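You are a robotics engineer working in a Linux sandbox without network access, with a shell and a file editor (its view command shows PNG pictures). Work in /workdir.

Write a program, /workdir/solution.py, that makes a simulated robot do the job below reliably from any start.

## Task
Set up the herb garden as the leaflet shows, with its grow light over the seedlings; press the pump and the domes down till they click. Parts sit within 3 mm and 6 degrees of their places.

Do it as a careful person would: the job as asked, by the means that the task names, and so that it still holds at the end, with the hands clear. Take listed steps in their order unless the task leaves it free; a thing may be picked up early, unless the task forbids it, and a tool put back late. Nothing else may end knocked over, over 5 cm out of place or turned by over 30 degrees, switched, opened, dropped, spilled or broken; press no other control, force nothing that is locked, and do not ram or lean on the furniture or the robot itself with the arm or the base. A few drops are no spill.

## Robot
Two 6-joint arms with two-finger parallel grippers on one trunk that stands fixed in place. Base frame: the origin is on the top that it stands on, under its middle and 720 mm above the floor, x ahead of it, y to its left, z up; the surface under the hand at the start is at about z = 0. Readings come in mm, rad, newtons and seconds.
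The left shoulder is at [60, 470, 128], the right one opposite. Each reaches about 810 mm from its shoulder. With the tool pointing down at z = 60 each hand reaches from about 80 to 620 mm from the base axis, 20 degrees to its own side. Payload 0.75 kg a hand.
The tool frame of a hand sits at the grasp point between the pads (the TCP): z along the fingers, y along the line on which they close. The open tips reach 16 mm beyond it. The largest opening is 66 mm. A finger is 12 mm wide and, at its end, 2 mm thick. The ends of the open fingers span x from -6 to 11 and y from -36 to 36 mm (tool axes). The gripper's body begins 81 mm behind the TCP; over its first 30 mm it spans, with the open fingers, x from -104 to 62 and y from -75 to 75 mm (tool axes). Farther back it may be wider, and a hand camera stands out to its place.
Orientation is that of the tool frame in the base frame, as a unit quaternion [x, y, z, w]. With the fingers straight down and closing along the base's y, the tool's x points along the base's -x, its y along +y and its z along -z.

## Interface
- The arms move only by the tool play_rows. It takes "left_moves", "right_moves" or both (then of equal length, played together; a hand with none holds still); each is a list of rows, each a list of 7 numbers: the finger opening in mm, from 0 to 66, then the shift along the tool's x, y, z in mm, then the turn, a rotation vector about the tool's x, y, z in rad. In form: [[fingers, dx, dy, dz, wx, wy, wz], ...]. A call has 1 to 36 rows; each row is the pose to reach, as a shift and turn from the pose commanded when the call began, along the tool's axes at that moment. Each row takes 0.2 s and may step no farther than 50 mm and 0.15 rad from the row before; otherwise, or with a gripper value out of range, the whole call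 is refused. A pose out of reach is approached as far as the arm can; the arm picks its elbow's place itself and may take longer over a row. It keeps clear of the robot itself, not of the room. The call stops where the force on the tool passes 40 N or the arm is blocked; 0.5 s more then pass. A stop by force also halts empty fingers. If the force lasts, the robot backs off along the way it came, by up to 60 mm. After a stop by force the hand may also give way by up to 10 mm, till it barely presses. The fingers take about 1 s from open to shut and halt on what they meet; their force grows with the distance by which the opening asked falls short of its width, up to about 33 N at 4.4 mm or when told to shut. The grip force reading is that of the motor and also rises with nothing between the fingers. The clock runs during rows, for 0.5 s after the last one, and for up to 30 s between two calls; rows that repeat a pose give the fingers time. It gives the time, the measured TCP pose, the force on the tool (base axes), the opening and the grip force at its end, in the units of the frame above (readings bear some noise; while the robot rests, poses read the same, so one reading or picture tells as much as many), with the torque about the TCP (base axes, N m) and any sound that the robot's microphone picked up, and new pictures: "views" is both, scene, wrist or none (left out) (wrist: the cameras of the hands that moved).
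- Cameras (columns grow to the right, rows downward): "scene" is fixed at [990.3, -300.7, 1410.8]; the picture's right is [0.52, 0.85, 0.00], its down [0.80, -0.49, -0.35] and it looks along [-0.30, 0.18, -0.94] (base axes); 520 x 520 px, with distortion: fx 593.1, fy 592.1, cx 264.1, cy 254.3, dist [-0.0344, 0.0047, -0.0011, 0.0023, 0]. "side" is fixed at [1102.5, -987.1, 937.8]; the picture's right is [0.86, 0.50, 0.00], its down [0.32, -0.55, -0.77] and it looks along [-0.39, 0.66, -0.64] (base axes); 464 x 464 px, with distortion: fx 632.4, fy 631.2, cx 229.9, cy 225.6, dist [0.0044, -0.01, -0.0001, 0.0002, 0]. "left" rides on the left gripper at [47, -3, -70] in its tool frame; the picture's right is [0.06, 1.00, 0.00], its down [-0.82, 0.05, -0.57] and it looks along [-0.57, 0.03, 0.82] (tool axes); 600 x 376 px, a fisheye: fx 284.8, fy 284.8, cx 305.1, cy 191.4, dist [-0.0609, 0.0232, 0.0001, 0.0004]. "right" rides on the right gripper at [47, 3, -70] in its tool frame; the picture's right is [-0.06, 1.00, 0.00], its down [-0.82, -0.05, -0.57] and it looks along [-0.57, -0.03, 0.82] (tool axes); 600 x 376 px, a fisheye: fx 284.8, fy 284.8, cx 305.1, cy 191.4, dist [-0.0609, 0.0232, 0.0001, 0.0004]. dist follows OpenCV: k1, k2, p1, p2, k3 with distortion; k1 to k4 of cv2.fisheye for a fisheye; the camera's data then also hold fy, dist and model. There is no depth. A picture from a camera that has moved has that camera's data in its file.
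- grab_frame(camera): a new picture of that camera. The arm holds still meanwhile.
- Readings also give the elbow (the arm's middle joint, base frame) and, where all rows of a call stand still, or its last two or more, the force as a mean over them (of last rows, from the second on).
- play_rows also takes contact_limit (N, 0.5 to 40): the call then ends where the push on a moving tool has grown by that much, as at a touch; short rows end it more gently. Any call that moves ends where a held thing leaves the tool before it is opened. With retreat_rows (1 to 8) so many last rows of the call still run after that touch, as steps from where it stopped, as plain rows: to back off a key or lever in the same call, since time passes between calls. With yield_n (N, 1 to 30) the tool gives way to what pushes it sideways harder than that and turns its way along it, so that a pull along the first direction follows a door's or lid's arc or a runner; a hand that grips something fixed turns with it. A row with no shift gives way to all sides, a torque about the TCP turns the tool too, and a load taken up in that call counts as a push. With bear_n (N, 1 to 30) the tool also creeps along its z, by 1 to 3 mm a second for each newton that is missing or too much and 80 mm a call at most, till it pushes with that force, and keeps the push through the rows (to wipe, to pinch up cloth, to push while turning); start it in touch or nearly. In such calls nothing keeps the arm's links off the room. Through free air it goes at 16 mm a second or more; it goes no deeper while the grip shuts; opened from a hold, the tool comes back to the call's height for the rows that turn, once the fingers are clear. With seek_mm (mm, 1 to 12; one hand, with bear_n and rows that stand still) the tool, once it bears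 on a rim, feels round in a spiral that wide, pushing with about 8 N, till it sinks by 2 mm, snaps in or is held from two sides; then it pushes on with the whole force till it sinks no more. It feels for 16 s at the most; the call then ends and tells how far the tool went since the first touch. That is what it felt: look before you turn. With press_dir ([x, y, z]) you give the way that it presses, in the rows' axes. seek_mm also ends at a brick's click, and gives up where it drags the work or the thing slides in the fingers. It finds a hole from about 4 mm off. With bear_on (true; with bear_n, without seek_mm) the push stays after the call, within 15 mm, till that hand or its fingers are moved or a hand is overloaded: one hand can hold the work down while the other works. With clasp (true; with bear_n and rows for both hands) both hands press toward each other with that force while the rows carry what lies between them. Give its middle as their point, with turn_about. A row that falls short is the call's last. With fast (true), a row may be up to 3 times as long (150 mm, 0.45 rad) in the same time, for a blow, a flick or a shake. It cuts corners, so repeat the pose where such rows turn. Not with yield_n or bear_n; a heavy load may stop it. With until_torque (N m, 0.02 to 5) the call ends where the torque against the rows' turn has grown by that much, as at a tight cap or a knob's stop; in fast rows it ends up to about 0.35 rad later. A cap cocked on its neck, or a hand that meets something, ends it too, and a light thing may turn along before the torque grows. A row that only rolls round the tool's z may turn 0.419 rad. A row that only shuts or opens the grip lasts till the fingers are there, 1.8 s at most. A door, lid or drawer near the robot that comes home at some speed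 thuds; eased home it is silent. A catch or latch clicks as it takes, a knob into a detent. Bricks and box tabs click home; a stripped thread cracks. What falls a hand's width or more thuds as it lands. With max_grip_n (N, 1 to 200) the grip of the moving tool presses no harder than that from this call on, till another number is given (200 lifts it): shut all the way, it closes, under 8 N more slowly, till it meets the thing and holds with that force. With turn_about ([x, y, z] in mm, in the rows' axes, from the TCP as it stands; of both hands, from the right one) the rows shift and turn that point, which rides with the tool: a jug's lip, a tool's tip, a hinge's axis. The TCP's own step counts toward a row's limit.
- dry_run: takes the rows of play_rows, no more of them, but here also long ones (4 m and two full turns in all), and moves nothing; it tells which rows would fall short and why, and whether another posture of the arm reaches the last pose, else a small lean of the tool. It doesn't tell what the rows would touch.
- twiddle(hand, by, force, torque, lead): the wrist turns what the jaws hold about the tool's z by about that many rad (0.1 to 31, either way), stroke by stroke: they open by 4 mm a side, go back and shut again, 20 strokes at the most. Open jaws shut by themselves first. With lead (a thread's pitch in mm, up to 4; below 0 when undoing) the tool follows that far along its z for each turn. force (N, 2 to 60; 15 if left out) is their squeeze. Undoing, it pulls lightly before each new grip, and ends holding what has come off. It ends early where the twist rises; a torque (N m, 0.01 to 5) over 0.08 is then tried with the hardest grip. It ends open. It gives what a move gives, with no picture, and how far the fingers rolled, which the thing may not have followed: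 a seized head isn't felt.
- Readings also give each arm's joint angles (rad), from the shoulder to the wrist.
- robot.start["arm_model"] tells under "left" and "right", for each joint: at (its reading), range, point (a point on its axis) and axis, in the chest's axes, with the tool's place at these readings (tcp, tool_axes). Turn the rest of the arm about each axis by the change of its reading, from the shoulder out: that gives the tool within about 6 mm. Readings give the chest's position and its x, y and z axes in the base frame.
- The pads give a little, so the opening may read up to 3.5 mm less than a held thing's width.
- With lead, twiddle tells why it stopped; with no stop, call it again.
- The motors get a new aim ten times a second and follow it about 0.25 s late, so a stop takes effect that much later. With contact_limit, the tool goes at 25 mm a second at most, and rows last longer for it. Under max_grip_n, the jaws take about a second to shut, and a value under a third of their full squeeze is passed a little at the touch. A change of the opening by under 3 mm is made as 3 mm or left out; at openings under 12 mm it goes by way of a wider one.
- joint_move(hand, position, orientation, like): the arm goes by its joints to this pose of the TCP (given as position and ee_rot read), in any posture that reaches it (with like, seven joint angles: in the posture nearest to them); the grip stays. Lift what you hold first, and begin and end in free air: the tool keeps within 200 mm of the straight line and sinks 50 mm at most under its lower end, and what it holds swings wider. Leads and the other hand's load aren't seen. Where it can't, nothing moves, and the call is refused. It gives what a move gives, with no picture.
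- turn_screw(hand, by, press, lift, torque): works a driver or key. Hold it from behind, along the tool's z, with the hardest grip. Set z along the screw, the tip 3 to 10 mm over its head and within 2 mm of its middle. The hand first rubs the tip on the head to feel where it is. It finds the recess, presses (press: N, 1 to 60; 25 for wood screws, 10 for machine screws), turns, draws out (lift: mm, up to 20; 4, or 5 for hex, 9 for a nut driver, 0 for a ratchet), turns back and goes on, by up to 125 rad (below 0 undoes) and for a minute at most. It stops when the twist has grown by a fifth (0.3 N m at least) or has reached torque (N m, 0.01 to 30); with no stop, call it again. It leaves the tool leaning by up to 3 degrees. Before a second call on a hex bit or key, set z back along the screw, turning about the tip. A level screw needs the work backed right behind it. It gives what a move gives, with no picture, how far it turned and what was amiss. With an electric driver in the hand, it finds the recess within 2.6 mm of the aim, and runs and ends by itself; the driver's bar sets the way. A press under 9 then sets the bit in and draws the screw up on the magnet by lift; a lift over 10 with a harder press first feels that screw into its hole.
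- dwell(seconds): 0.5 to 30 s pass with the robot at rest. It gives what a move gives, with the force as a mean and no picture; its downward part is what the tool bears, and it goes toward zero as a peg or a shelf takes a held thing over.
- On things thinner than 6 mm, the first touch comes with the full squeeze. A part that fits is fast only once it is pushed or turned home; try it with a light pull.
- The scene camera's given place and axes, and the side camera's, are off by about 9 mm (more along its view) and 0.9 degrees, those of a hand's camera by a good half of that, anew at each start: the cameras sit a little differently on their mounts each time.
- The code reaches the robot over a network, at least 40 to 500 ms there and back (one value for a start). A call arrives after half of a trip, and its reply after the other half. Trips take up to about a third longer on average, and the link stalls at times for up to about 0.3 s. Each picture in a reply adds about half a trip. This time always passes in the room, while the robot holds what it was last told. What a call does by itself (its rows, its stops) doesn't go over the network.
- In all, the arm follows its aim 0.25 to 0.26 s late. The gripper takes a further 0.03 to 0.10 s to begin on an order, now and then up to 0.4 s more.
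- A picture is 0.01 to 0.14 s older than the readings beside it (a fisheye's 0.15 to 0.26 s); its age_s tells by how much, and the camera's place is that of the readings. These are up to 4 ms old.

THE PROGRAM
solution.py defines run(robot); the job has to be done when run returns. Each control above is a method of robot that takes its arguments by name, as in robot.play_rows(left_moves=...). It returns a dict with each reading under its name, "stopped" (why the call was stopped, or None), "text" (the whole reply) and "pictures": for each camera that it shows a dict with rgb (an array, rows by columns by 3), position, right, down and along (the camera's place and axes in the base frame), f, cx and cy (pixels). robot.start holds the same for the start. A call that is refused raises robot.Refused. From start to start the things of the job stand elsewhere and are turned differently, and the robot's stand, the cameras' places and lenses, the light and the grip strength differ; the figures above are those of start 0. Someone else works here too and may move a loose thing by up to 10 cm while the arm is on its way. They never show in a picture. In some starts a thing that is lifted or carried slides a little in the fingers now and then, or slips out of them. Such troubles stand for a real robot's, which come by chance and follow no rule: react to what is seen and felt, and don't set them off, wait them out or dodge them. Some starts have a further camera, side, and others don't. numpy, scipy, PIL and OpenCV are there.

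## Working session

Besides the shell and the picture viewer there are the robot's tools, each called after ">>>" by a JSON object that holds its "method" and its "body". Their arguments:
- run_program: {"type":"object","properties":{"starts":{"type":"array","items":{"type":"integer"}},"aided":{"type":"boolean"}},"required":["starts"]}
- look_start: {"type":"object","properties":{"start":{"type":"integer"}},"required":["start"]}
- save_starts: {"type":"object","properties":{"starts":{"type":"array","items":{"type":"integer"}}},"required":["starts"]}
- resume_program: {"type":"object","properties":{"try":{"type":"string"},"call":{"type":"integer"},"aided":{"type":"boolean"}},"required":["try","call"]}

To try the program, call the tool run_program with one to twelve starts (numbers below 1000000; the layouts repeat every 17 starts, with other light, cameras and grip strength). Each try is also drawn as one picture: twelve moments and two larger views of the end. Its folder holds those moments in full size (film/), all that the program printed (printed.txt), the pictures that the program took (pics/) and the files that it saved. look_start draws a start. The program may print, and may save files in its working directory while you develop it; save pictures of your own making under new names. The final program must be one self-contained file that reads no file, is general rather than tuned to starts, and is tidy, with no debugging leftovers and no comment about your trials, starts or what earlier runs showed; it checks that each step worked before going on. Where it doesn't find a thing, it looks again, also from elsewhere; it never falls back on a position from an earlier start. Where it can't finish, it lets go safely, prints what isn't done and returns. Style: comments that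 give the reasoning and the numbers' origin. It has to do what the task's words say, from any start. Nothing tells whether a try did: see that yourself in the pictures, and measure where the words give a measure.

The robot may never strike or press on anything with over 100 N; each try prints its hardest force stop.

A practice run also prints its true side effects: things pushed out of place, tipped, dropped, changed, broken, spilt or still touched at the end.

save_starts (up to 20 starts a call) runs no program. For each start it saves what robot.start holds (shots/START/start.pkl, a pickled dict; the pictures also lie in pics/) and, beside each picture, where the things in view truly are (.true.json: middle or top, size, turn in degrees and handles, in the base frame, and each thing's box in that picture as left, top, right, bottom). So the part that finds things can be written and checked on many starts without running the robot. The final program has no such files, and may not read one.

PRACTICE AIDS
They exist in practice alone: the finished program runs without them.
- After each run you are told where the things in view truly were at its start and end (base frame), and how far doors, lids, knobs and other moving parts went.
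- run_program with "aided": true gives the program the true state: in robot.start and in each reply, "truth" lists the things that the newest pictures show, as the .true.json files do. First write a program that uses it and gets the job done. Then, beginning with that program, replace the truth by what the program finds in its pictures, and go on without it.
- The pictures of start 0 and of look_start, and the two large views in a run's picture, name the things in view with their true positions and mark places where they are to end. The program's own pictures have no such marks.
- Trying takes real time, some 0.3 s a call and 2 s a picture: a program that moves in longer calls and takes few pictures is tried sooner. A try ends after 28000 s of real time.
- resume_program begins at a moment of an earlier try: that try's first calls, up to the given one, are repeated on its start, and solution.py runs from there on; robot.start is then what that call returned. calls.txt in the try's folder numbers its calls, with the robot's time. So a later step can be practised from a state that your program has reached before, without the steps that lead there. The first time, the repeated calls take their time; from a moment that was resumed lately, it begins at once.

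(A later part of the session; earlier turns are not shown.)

View /workdir/view/b.png

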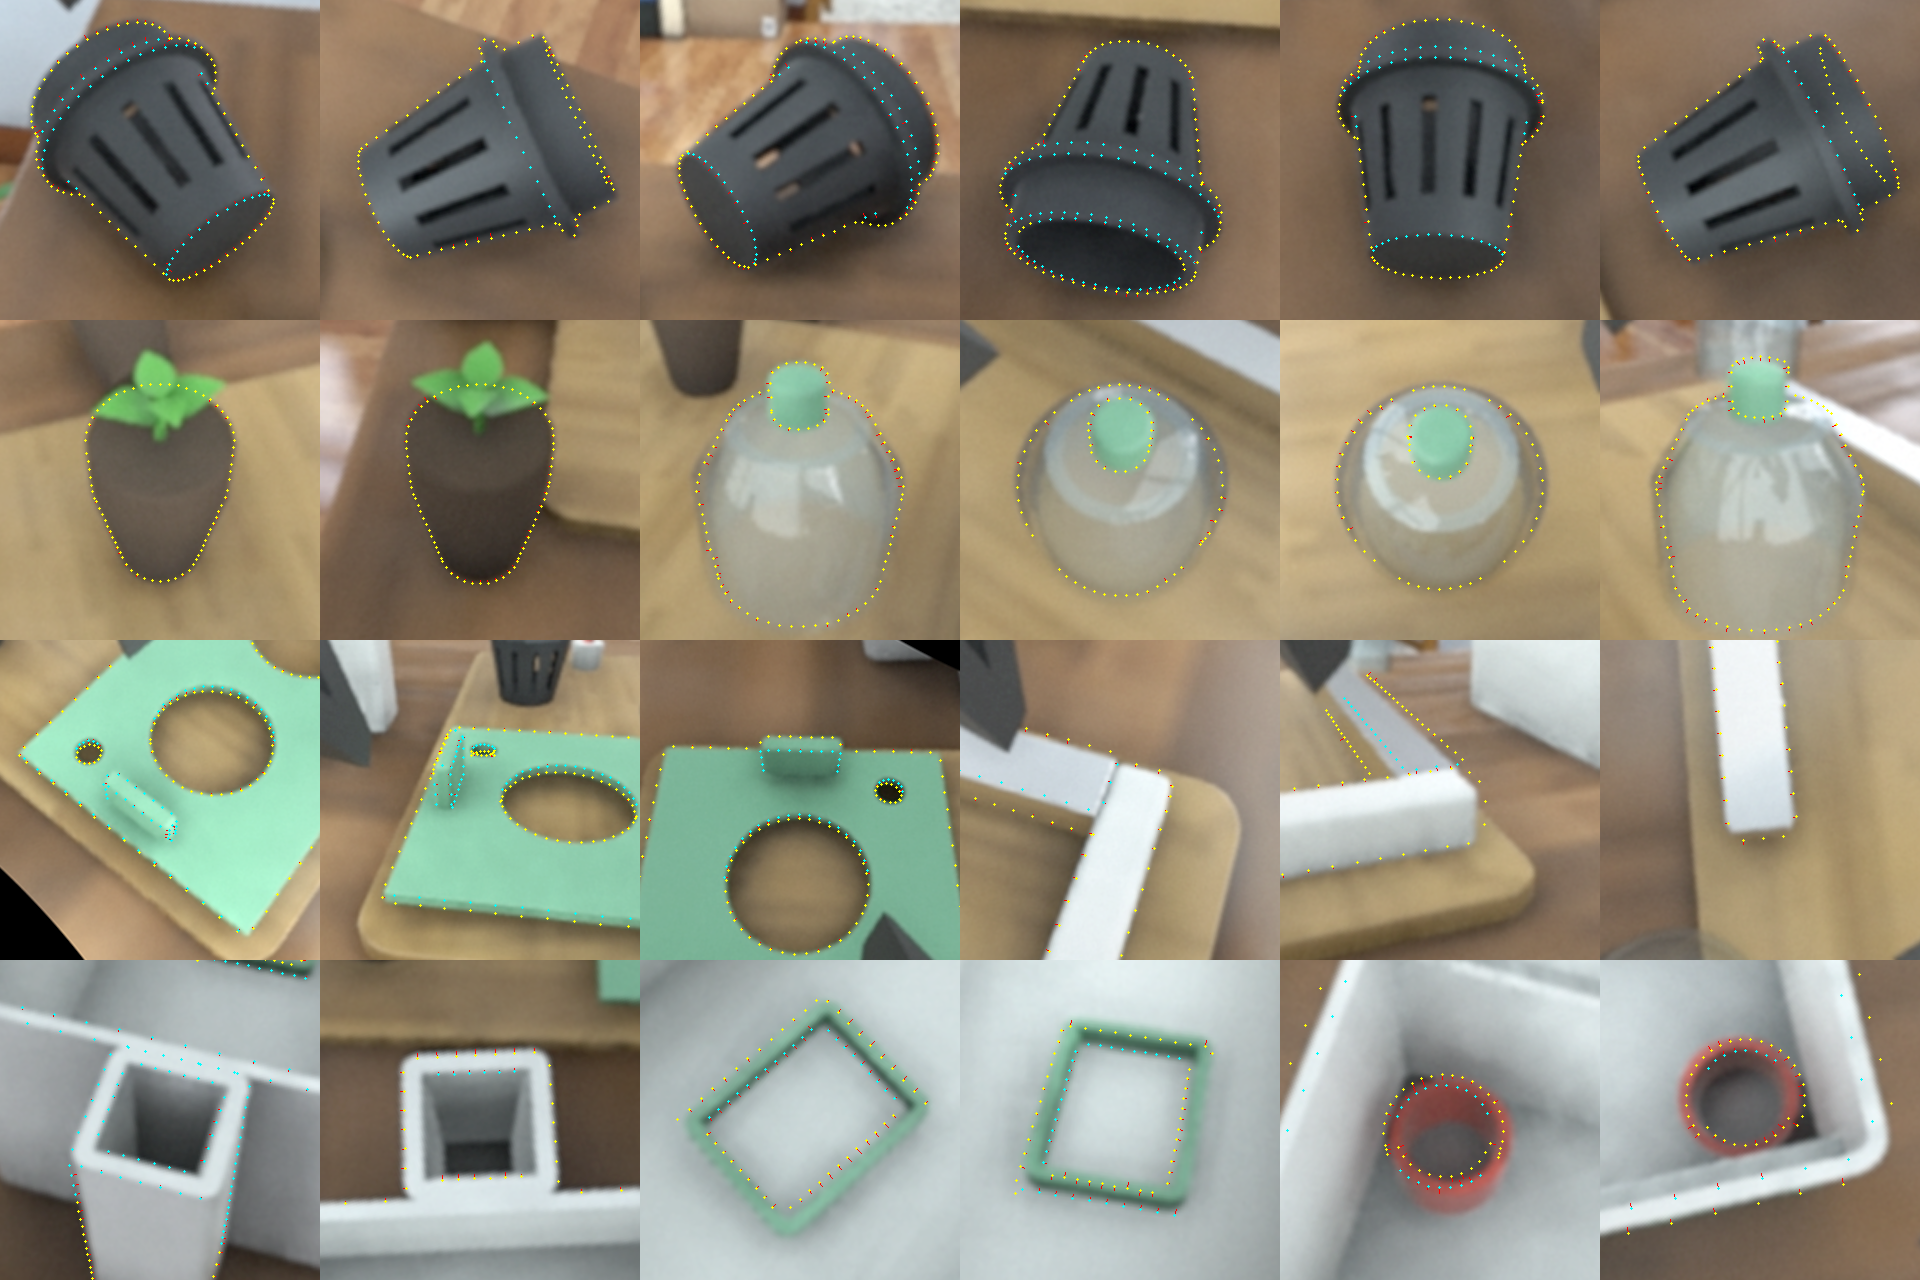

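```bash
cd /workdir; ls; ls src runs; wc -l src/*.py *.py
```

```text
__pycache__
ba.py
build.py
core.py
dev.py
dv.py
e1.py
e2.py
fit2.py
fit3.py
fitarm.py
fitj.py
fitj2.py
fric.py
geo.py
kin.py
mont.py
pics
plot.py
runs
shots
solution.py
src
start0
tcal.py
view
vis.py
runs:
002_start0
003_start13
003_start3
003_start7
003_start9
004_start7
005_start0
005_start16
006_start0
006_start2
006_start5
006_start9

src:
10_geometry.py
20_camera.py
30_calibration.py
40_arm.py
50_shapes.py
55_parts.py
60_vision.py
   150 src/10_geometry.py
    67 src/20_camera.py
   134 src/30_calibration.py
   127 src/40_arm.py
   141 src/50_shapes.py
     0 src/55_parts.py
   120 src/60_vision.py
    78 ba.py
     6 build.py
   739 core.py
    19 dev.py
    25 dv.py
   136 e1.py
    28 e2.py
    44 fit2.py
    13 fit3.py
    30 fitarm.py
    32 fitj.py
    32 fitj2.py
    14 fric.py
    89 geo.py
    39 kin.py
    14 mont.py
    12 plot.py
   525 solution.py
    24 tcal.py
    29 vis.py
  2667 total
```

```bash
cd /workdir; cat src/10_geometry.py src/20_camera.py src/30_calibration.py
```

```text
"""Set up the herb garden as its leaflet shows.

Units are mm, radians and newtons; poses are 4 x 4 matrices in the base frame.
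"""
import itertools

import cv2
import numpy as np
from scipy.spatial import ConvexHull
from scipy.spatial.transform import Rotation

DEG = np.pi / 180
X, Y, Z = np.eye(3)


class Trouble(Exception):
    """A step did not work out; the text says which."""


# ---------------------------------------------------------------- geometry

def rot_x(a):
    c, s = np.cos(a), np.sin(a)
    return np.array([[1.0, 0, 0], [0, c, -s], [0, s, c]])


def rot_y(a):
    c, s = np.cos(a), np.sin(a)
    return np.array([[c, 0, s], [0, 1.0, 0], [-s, 0, c]])


def rot_z(a):
    c, s = np.cos(a), np.sin(a)
    return np.array([[c, -s, 0], [s, c, 0], [0, 0, 1.0]])


def turn(vector):
    """The rotation matrix of a rotation vector."""
    return cv2.Rodrigues(np.array(vector, float))[0]


def turn_of(matrix):
    """The rotation vector of a rotation matrix."""
    return Rotation.from_matrix(matrix).as_rotvec()


def pose(place=(0, 0, 0), axes=None):
    result = np.eye(4)
    result[:3, 3] = place
    if axes is not None:
        result[:3, :3] = axes
    return result


def inverse(frame):
    return pose(-frame[:3, :3].T @ frame[:3, 3], frame[:3, :3].T)


def apply(frame, points):
    return np.asarray(points, float) @ frame[:3, :3].T + frame[:3, 3]


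def local(frame, points):
    return (np.asarray(points, float) - frame[:3, 3]) @ frame[:3, :3]


def shifted(frame, shift):
    return pose(frame[:3, 3] + shift, frame[:3, :3])


def twisted(frame, twist):
    """The frame turned about its own origin by twist[:3] and moved by twist[3:] (base axes)."""
    return pose(frame[:3, 3] + twist[3:], turn(twist[:3]) @ frame[:3, :3])


def twist_to(start, goal):
    return np.r_[turn_of(goal[:3, :3] @ start[:3, :3].T), goal[:3, 3] - start[:3, 3]]


def norm(vectors):
    return np.sqrt(np.sum(np.square(vectors), axis=-1))


def unit(vectors):
    vectors = np.asarray(vectors, float)
    return vectors / (norm(vectors)[..., None] + 1e-12)


def angle_between(a, b):
    return np.arccos(np.clip(np.sum(unit(a) * unit(b), axis=-1), -1, 1))


def cross_matrix(v):
    zero = np.zeros(v.shape[:-1])
    x, y, z = v[..., 0], v[..., 1], v[..., 2]
    return np.stack([zero, -z, y, z, zero, -x, -y, x, zero], -1).reshape(v.shape + (3,))


def hand_axes(heading, lean, roll=0.0):
    """Tool axes with the fingers leaning from straight down toward the heading."""
    return rot_z(heading) @ rot_y(np.pi - lean) @ rot_z(roll)


# -------------------------------------------------------------- kinematics
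# Link lengths and joint ranges are those of robot.start["arm_model"]. The six angles used here
# are waist, shoulder, elbow, forearm roll, wrist pitch and wrist roll; the left arm reports
# waist and rolls with the opposite sign.

SIDES = ("left", "right")
SHOULDER = {"left": np.array([60.0, 470, 128]), "right": np.array([60.0, -470, 128])}
UPPER_ARM = np.array([59.55, 0, 300])
UPPER_LENGTH, FOREARM, HAND = norm(UPPER_ARM), 300.0, 200.0
CRANK = np.arctan2(UPPER_ARM[0], UPPER_ARM[2])
JOINT_LOW = np.array([-3.05, -1.81, 0.03, -3.05, -1.83, -3.05])
JOINT_HIGH = np.array([3.05, 1.22, 3.10, 3.05, 2.19, 3.05])


def chain(side, q):
    """The tool's pose, and a point on each joint's axis with that axis."""
    base = SHOULDER[side]
    waist = rot_z(q[0])
    elbow = base + waist @ rot_y(q[1]) @ UPPER_ARM
    forearm = waist @ rot_y(q[1] + q[2])
    wrist = elbow + forearm[:, 2] * FOREARM
    rolled = forearm @ rot_z(q[3])
    tool = rolled @ rot_y(q[4]) @ rot_z(q[5])
    points = np.array([base, base, elbow, elbow, wrist, wrist])
    axes = np.array([Z, waist[:, 1], waist[:, 1], forearm[:, 2], rolled[:, 1], tool[:, 2]])
    return pose(wrist + tool[:, 2] * HAND, tool), points, axes


def forward(side, q):
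    return chain(side, q)[0]


def joints_for(side, tools):
    """Joint angles (elbow up, wrist bent down) for one tool pose or a stack; NaN out of reach."""
    axes = tools[..., :3, :3]
    wrist = tools[..., :3, 3] - axes[..., 2] * HAND - SHOULDER[side]
    cosine = (np.sum(wrist ** 2, -1) - UPPER_LENGTH ** 2 - FOREARM ** 2) / (2 * UPPER_LENGTH * FOREARM)
    bend = np.arccos(np.where(np.abs(cosine) <= 1, cosine, np.nan))
    waist = np.arctan2(wrist[..., 1], wrist[..., 0])
    shoulder = (np.arctan2(norm(wrist[..., :2]), wrist[..., 2]) - CRANK
                - np.arctan2(FOREARM * np.sin(bend), UPPER_LENGTH + FOREARM * np.cos(bend)))
    slope = shoulder + bend + CRANK
    cw, sw, cs, ss = np.cos(waist), np.sin(waist), np.cos(slope), np.sin(slope)
    forearm = np.stack([cw * cs, sw * cs, -ss, -sw, cw, 0 * cw, cw * ss, sw * ss, cs], -1)
    m = forearm.reshape(axes.shape) @ axes
    return np.stack([waist, shoulder, bend + CRANK, np.arctan2(m[..., 1, 2], m[..., 0, 2]),
                     np.arccos(np.clip(m[..., 2, 2], -1, 1)), np.arctan2(m[..., 2, 1], -m[..., 2, 0])], -1)


# ----------------------------------------------------------------- cameras

class View:
    """One picture with its lens and the camera's pose (axes: right, down, along)."""

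    def __init__(self, name, picture):
        self.name = name
        self.rgb = picture["rgb"]
        self.focal = np.array([picture["f"], picture.get("fy", picture["f"])])
        self.centre = np.array([picture["cx"], picture["cy"]])
        self.dist = np.r_[picture.get("dist", []), np.zeros(5)]
        self.fisheye = picture.get("model") == "fisheye"
        axes = np.array([picture["right"], picture["down"], picture["along"]]).T
        self.pose = pose(picture["position"], Rotation.from_matrix(axes).as_matrix())
        self.q = None          # a hand camera's joint readings, tool pose and finger opening
        self.tool = None
        self.opening = None
        self.cast = np.zeros(2)
        self.cache = {}

    @property
    def place(self):
        return self.pose[:3, 3]

    def _stretch(self, angle):
        k, square = self.dist, angle * angle
        return 1 + square * (k[0] + square * (k[1] + square * (k[2] + square * k[3])))

    def pixels_of(self, seen):
        """Pixels of points given in the camera's axes."""
        if self.fisheye:
            radius = norm(seen[..., :2]) + 1e-9
            angle = np.arctan2(radius, seen[..., 2])
            return seen[..., :2] * (angle * self._stretch(angle) / radius)[..., None] * self.focal + self.centre
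        k = self.dist
        depth = np.maximum(seen[..., 2], 1e-6)
        x, y = np.clip(seen[..., 0] / depth, -2, 2), np.clip(seen[..., 1] / depth, -2, 2)
        square = x * x + y * y
        gain = 1 + square * (k[0] + square * (k[1] + square * k[4]))
        return np.stack([x * gain + 2 * k[2] * x * y + k[3] * (square + 2 * x * x),
                         y * gain + k[2] * (square + 2 * y * y) + 2 * k[3] * x * y], -1) * self.focal + self.centre

    def project(self, points):
        return self.pixels_of(local(self.pose, points))

    def bearings(self, pixels):
        """Unit rays through pixels, in the camera's axes."""
        flat = (np.asarray(pixels, float) - self.centre) / self.focal
        if self.fisheye:
            radius = norm(flat) + 1e-9
            angle = radius
            for _ in range(8):
                angle = radius / self._stretch(angle)
            return np.concatenate([flat * (np.sin(angle) / radius)[..., None], np.cos(angle)[..., None]], -1)
        ray = np.concatenate([flat, np.ones(flat.shape[:-1] + (1,))], -1)
        for _ in range(6):
            ray[..., :2] += flat - (self.pixels_of(ray) - self.centre) / self.focal
        return unit(ray)

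    def rays(self, pixels):
        return self.bearings(pixels) @ self.pose[:3, :3].T

    def at_height(self, pixels, height):
        rays = self.rays(pixels)
        return self.place + rays * ((height - self.place[2]) / rays[..., 2])[..., None]


# ------------------------------------------------------------- calibration
# The joints' zeros are off by a degree or two and a hand camera sits some millimetres off its
# given place, but both stay the same during a run. They are found by bundle adjustment: features
# of the room, seen from many postures, must each stay in one place.

def features(view, free):
    """Bearings and RootSIFT descriptors of the picture's features where the mask is free."""
    grey = cv2.cvtColor(view.rgb, cv2.COLOR_RGB2GRAY)
    keys, codes = cv2.SIFT_create(900, contrastThreshold=0.012).detectAndCompute(grey, free.astype(np.uint8))
    if len(keys) < 2:
        return np.zeros((0, 3)), np.zeros((0, 128), np.float32)
    pixels = np.array([key.pt for key in keys]) - 0.25      # OpenCV's SIFT reports a quarter pixel too far
    return view.bearings(pixels), np.sqrt(codes / codes.sum(1, keepdims=True))


def matches(view_a, found_a, view_b, found_b):
    """Index pairs of features that look alike and fit one motion of the camera."""
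    if min(len(found_a[0]), len(found_b[0])) < 15:
        return []
    likeness = found_a[1] @ found_b[1].T
    a = np.arange(len(likeness))
    b = likeness.argmax(1)
    second, best = np.partition(likeness, -2, axis=1)[:, -2:].T
    keep = (likeness.argmax(0)[b] == a) & (1 - best < 0.6 * (1 - second))
    a, b = a[keep], b[keep]
    ray_a, ray_b = found_a[0][a], found_b[0][b]
    plane = unit(np.cross(view_b.place - view_a.place, ray_a @ view_a.pose[:3, :3].T))
    # The readings are good to some degrees, which bounds how far a match lies off its epipolar plane.
    keep = (np.abs(np.sum(plane * (ray_b @ view_b.pose[:3, :3].T), 1)) < 0.2) & (ray_a[:, 2] > 0.3) & (ray_b[:, 2] > 0.3)
    a, b, ray_a, ray_b = a[keep], b[keep], ray_a[keep], ray_b[keep]
    if len(a) < 12:
        return []
    _, fits = cv2.findEssentialMat(ray_a[:, :2] / ray_a[:, 2:], ray_b[:, :2] / ray_b[:, 2:], np.eye(3),
                                   cv2.RANSAC, 0.99, 0.005, 300)
    if fits is None or np.count_nonzero(fits) < 11:
        return []
    return list(zip(a[fits[:, 0] > 0], b[fits[:, 0] > 0]))


def feature_tracks(views, found):
    """Lists of (view, feature) that show one and the same point."""
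    parent = {}

    def root(node):
        while parent.setdefault(node, node) != node:
            node = parent[node]
        return node

    for i, j in itertools.combinations(range(len(views)), 2):
        if views[i].pose[:3, 2] @ views[j].pose[:3, 2] > 0.3:
            for a, b in matches(views[i], found[i], views[j], found[j]):
                parent[root((i, a))] = root((j, b))
    groups = {}
    for node in list(parent):
        groups.setdefault(root(node), []).append(node)
    return [group for group in groups.values() if len({i for i, _ in group}) == len(group)]


def camera_and_slopes(side, q, mount, error):
    """A hand camera's pose for an arm's twelve errors (joints, mount), and its slopes by them."""
    tool, points, axes = chain(side, q + error[:6])
    camera = tool @ twisted(mount, error[6:])
    slopes = np.zeros((6, 12))
    slopes[:3, :6] = axes.T
    slopes[3:, :6] = np.cross(axes, camera[:3, 3] - points).T
    slopes[:3, 6:9] = slopes[3:, 9:] = tool[:3, :3]
    return camera, slopes


def adjust(views, found, mounts):
    """Each arm's twelve errors, and how unsure they leave a point just ahead of its camera (mm)."""
    tracks = feature_tracks(views, found)
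    if len(tracks) < 100:
        raise Trouble("the hand cameras see too little to calibrate the arms")
    n, m = len(views), len(tracks)
    view_of = np.array([i for track in tracks for i, _ in track])
    point_of = np.array([k for k, track in enumerate(tracks) for _ in track])
    seen = np.array([found[i][0][f] for track in tracks for i, f in track])
    sideways = unit(np.cross(seen, Y))
    across = np.stack([sideways, np.cross(seen, sideways)], 1)
    # A point is a direction and an inverse distance from its first camera, so that far ones are no trouble.
    anchor = np.array([views[track[0][0]].place for track in tracks])
    direction = np.array([views[i].pose[:3, :3] @ found[i][0][f] for (i, f), *_ in tracks])
    nearness = np.full(m, 1 / 1500)
    # Unknowns: both arms' errors, then each picture's own small error from the readings' noise.
    spread = np.r_[np.tile([1.5 * DEG] * 6 + [0.6 * DEG] * 3 + [5] * 3, 2), np.tile([0.06 * DEG] * 3 + [0.3] * 3, n)]
    errors = np.zeros(len(spread))
    for step in range(24):
        tolerance = max(0.9, 20 * 0.78 ** step) / views[0].focal[0]
        cameras, slopes = np.zeros((n, 4, 4)), np.c_[np.zeros((6 * n, 24)), np.eye(6 * n)]
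        for i, view in enumerate(views):
            first = 12 * SIDES.index(view.name)
            camera, slopes[6 * i:6 * i + 6, first:first + 12] = camera_and_slopes(
                view.name, view.q, mounts[view.name], errors[first:first + 12])
            cameras[i] = twisted(camera, errors[24 + 6 * i:30 + 6 * i])
        base = anchor[point_of] - cameras[view_of, :3, 3]
        ray = direction[point_of] + nearness[point_of, None] * base
        by_ray = across @ cameras[view_of, :3, :3].transpose(0, 2, 1) / norm(ray)[:, None, None]
        miss = (by_ray @ ray[:, :, None])[:, :, 0]
        by_end = by_ray - (by_ray @ unit(ray)[:, :, None]) * unit(ray)[:, None, :]
        swing = unit(np.cross(direction, [0.1, 0.2, 1]))
        swings = np.stack([swing, np.cross(direction, swing)], 2)
        root = (2 / tolerance / (1 + (norm(miss) / tolerance) ** 2))[:, None, None]
        by_camera = root * np.concatenate([by_ray @ cross_matrix(ray), -by_end * nearness[point_of, None, None]], 2)
        by_point = root * np.concatenate([by_end @ swings[point_of], by_end @ base[:, :, None]], 2)
        miss = root * miss[:, :, None]
        point_info, point_pull = np.tile(np.diag([10, 10, 1e5]), (m, 1, 1)), np.zeros((m, 3, 1))
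        np.add.at(point_info, point_of, by_point.transpose(0, 2, 1) @ by_point)
        np.add.at(point_pull, point_of, by_point.transpose(0, 2, 1) @ miss)
        info, pull = np.zeros((n, n, 6, 6)), np.zeros((n, 6, 1))
        np.add.at(info, (view_of, view_of), by_camera.transpose(0, 2, 1) @ by_camera)
        np.add.at(pull, view_of, by_camera.transpose(0, 2, 1) @ miss)
        # The points are eliminated (Schur complement), which leaves a small system.
        whiten = np.linalg.inv(np.linalg.cholesky(point_info))
        link = np.zeros((m, n, 3, 6))
        link[point_of, view_of] = whiten[point_of] @ by_point.transpose(0, 2, 1) @ by_camera
        link = link.transpose(0, 2, 1, 3).reshape(3 * m, 6 * n)
        point_pull = (whiten @ point_pull).ravel()
        info = slopes.T @ (info.transpose(0, 2, 1, 3).reshape(6 * n, 6 * n) - link.T @ link) @ slopes + np.diag(spread ** -2.0)
        pull = slopes.T @ (pull.ravel() - link.T @ point_pull) + errors / spread ** 2
        change = -np.linalg.solve(info, pull) * (step >= 2)     # at first the points settle alone
        errors += change
        moved = -(whiten.transpose(0, 2, 1) @ (point_pull + link @ (slopes @ change)).reshape(m, 3, 1))
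        direction = unit(direction + (swings @ moved[:, :2])[:, :, 0])
        nearness = np.clip(nearness + moved[:, 2, 0], 1e-5, 1 / 60)
    doubt = np.linalg.inv(info)[:24, :24]
    unsure = 0.0
    for i in range(n):
        twist = slopes[6 * i:6 * i + 6, :24]
        ahead = twist[3:] - cross_matrix(100 * cameras[i, :3, 2]) @ twist[:3]
        unsure = max(unsure, np.sqrt(np.trace(ahead @ doubt @ ahead.T)))
    return {"left": errors[:12], "right": errors[12:24]}, unsure
```

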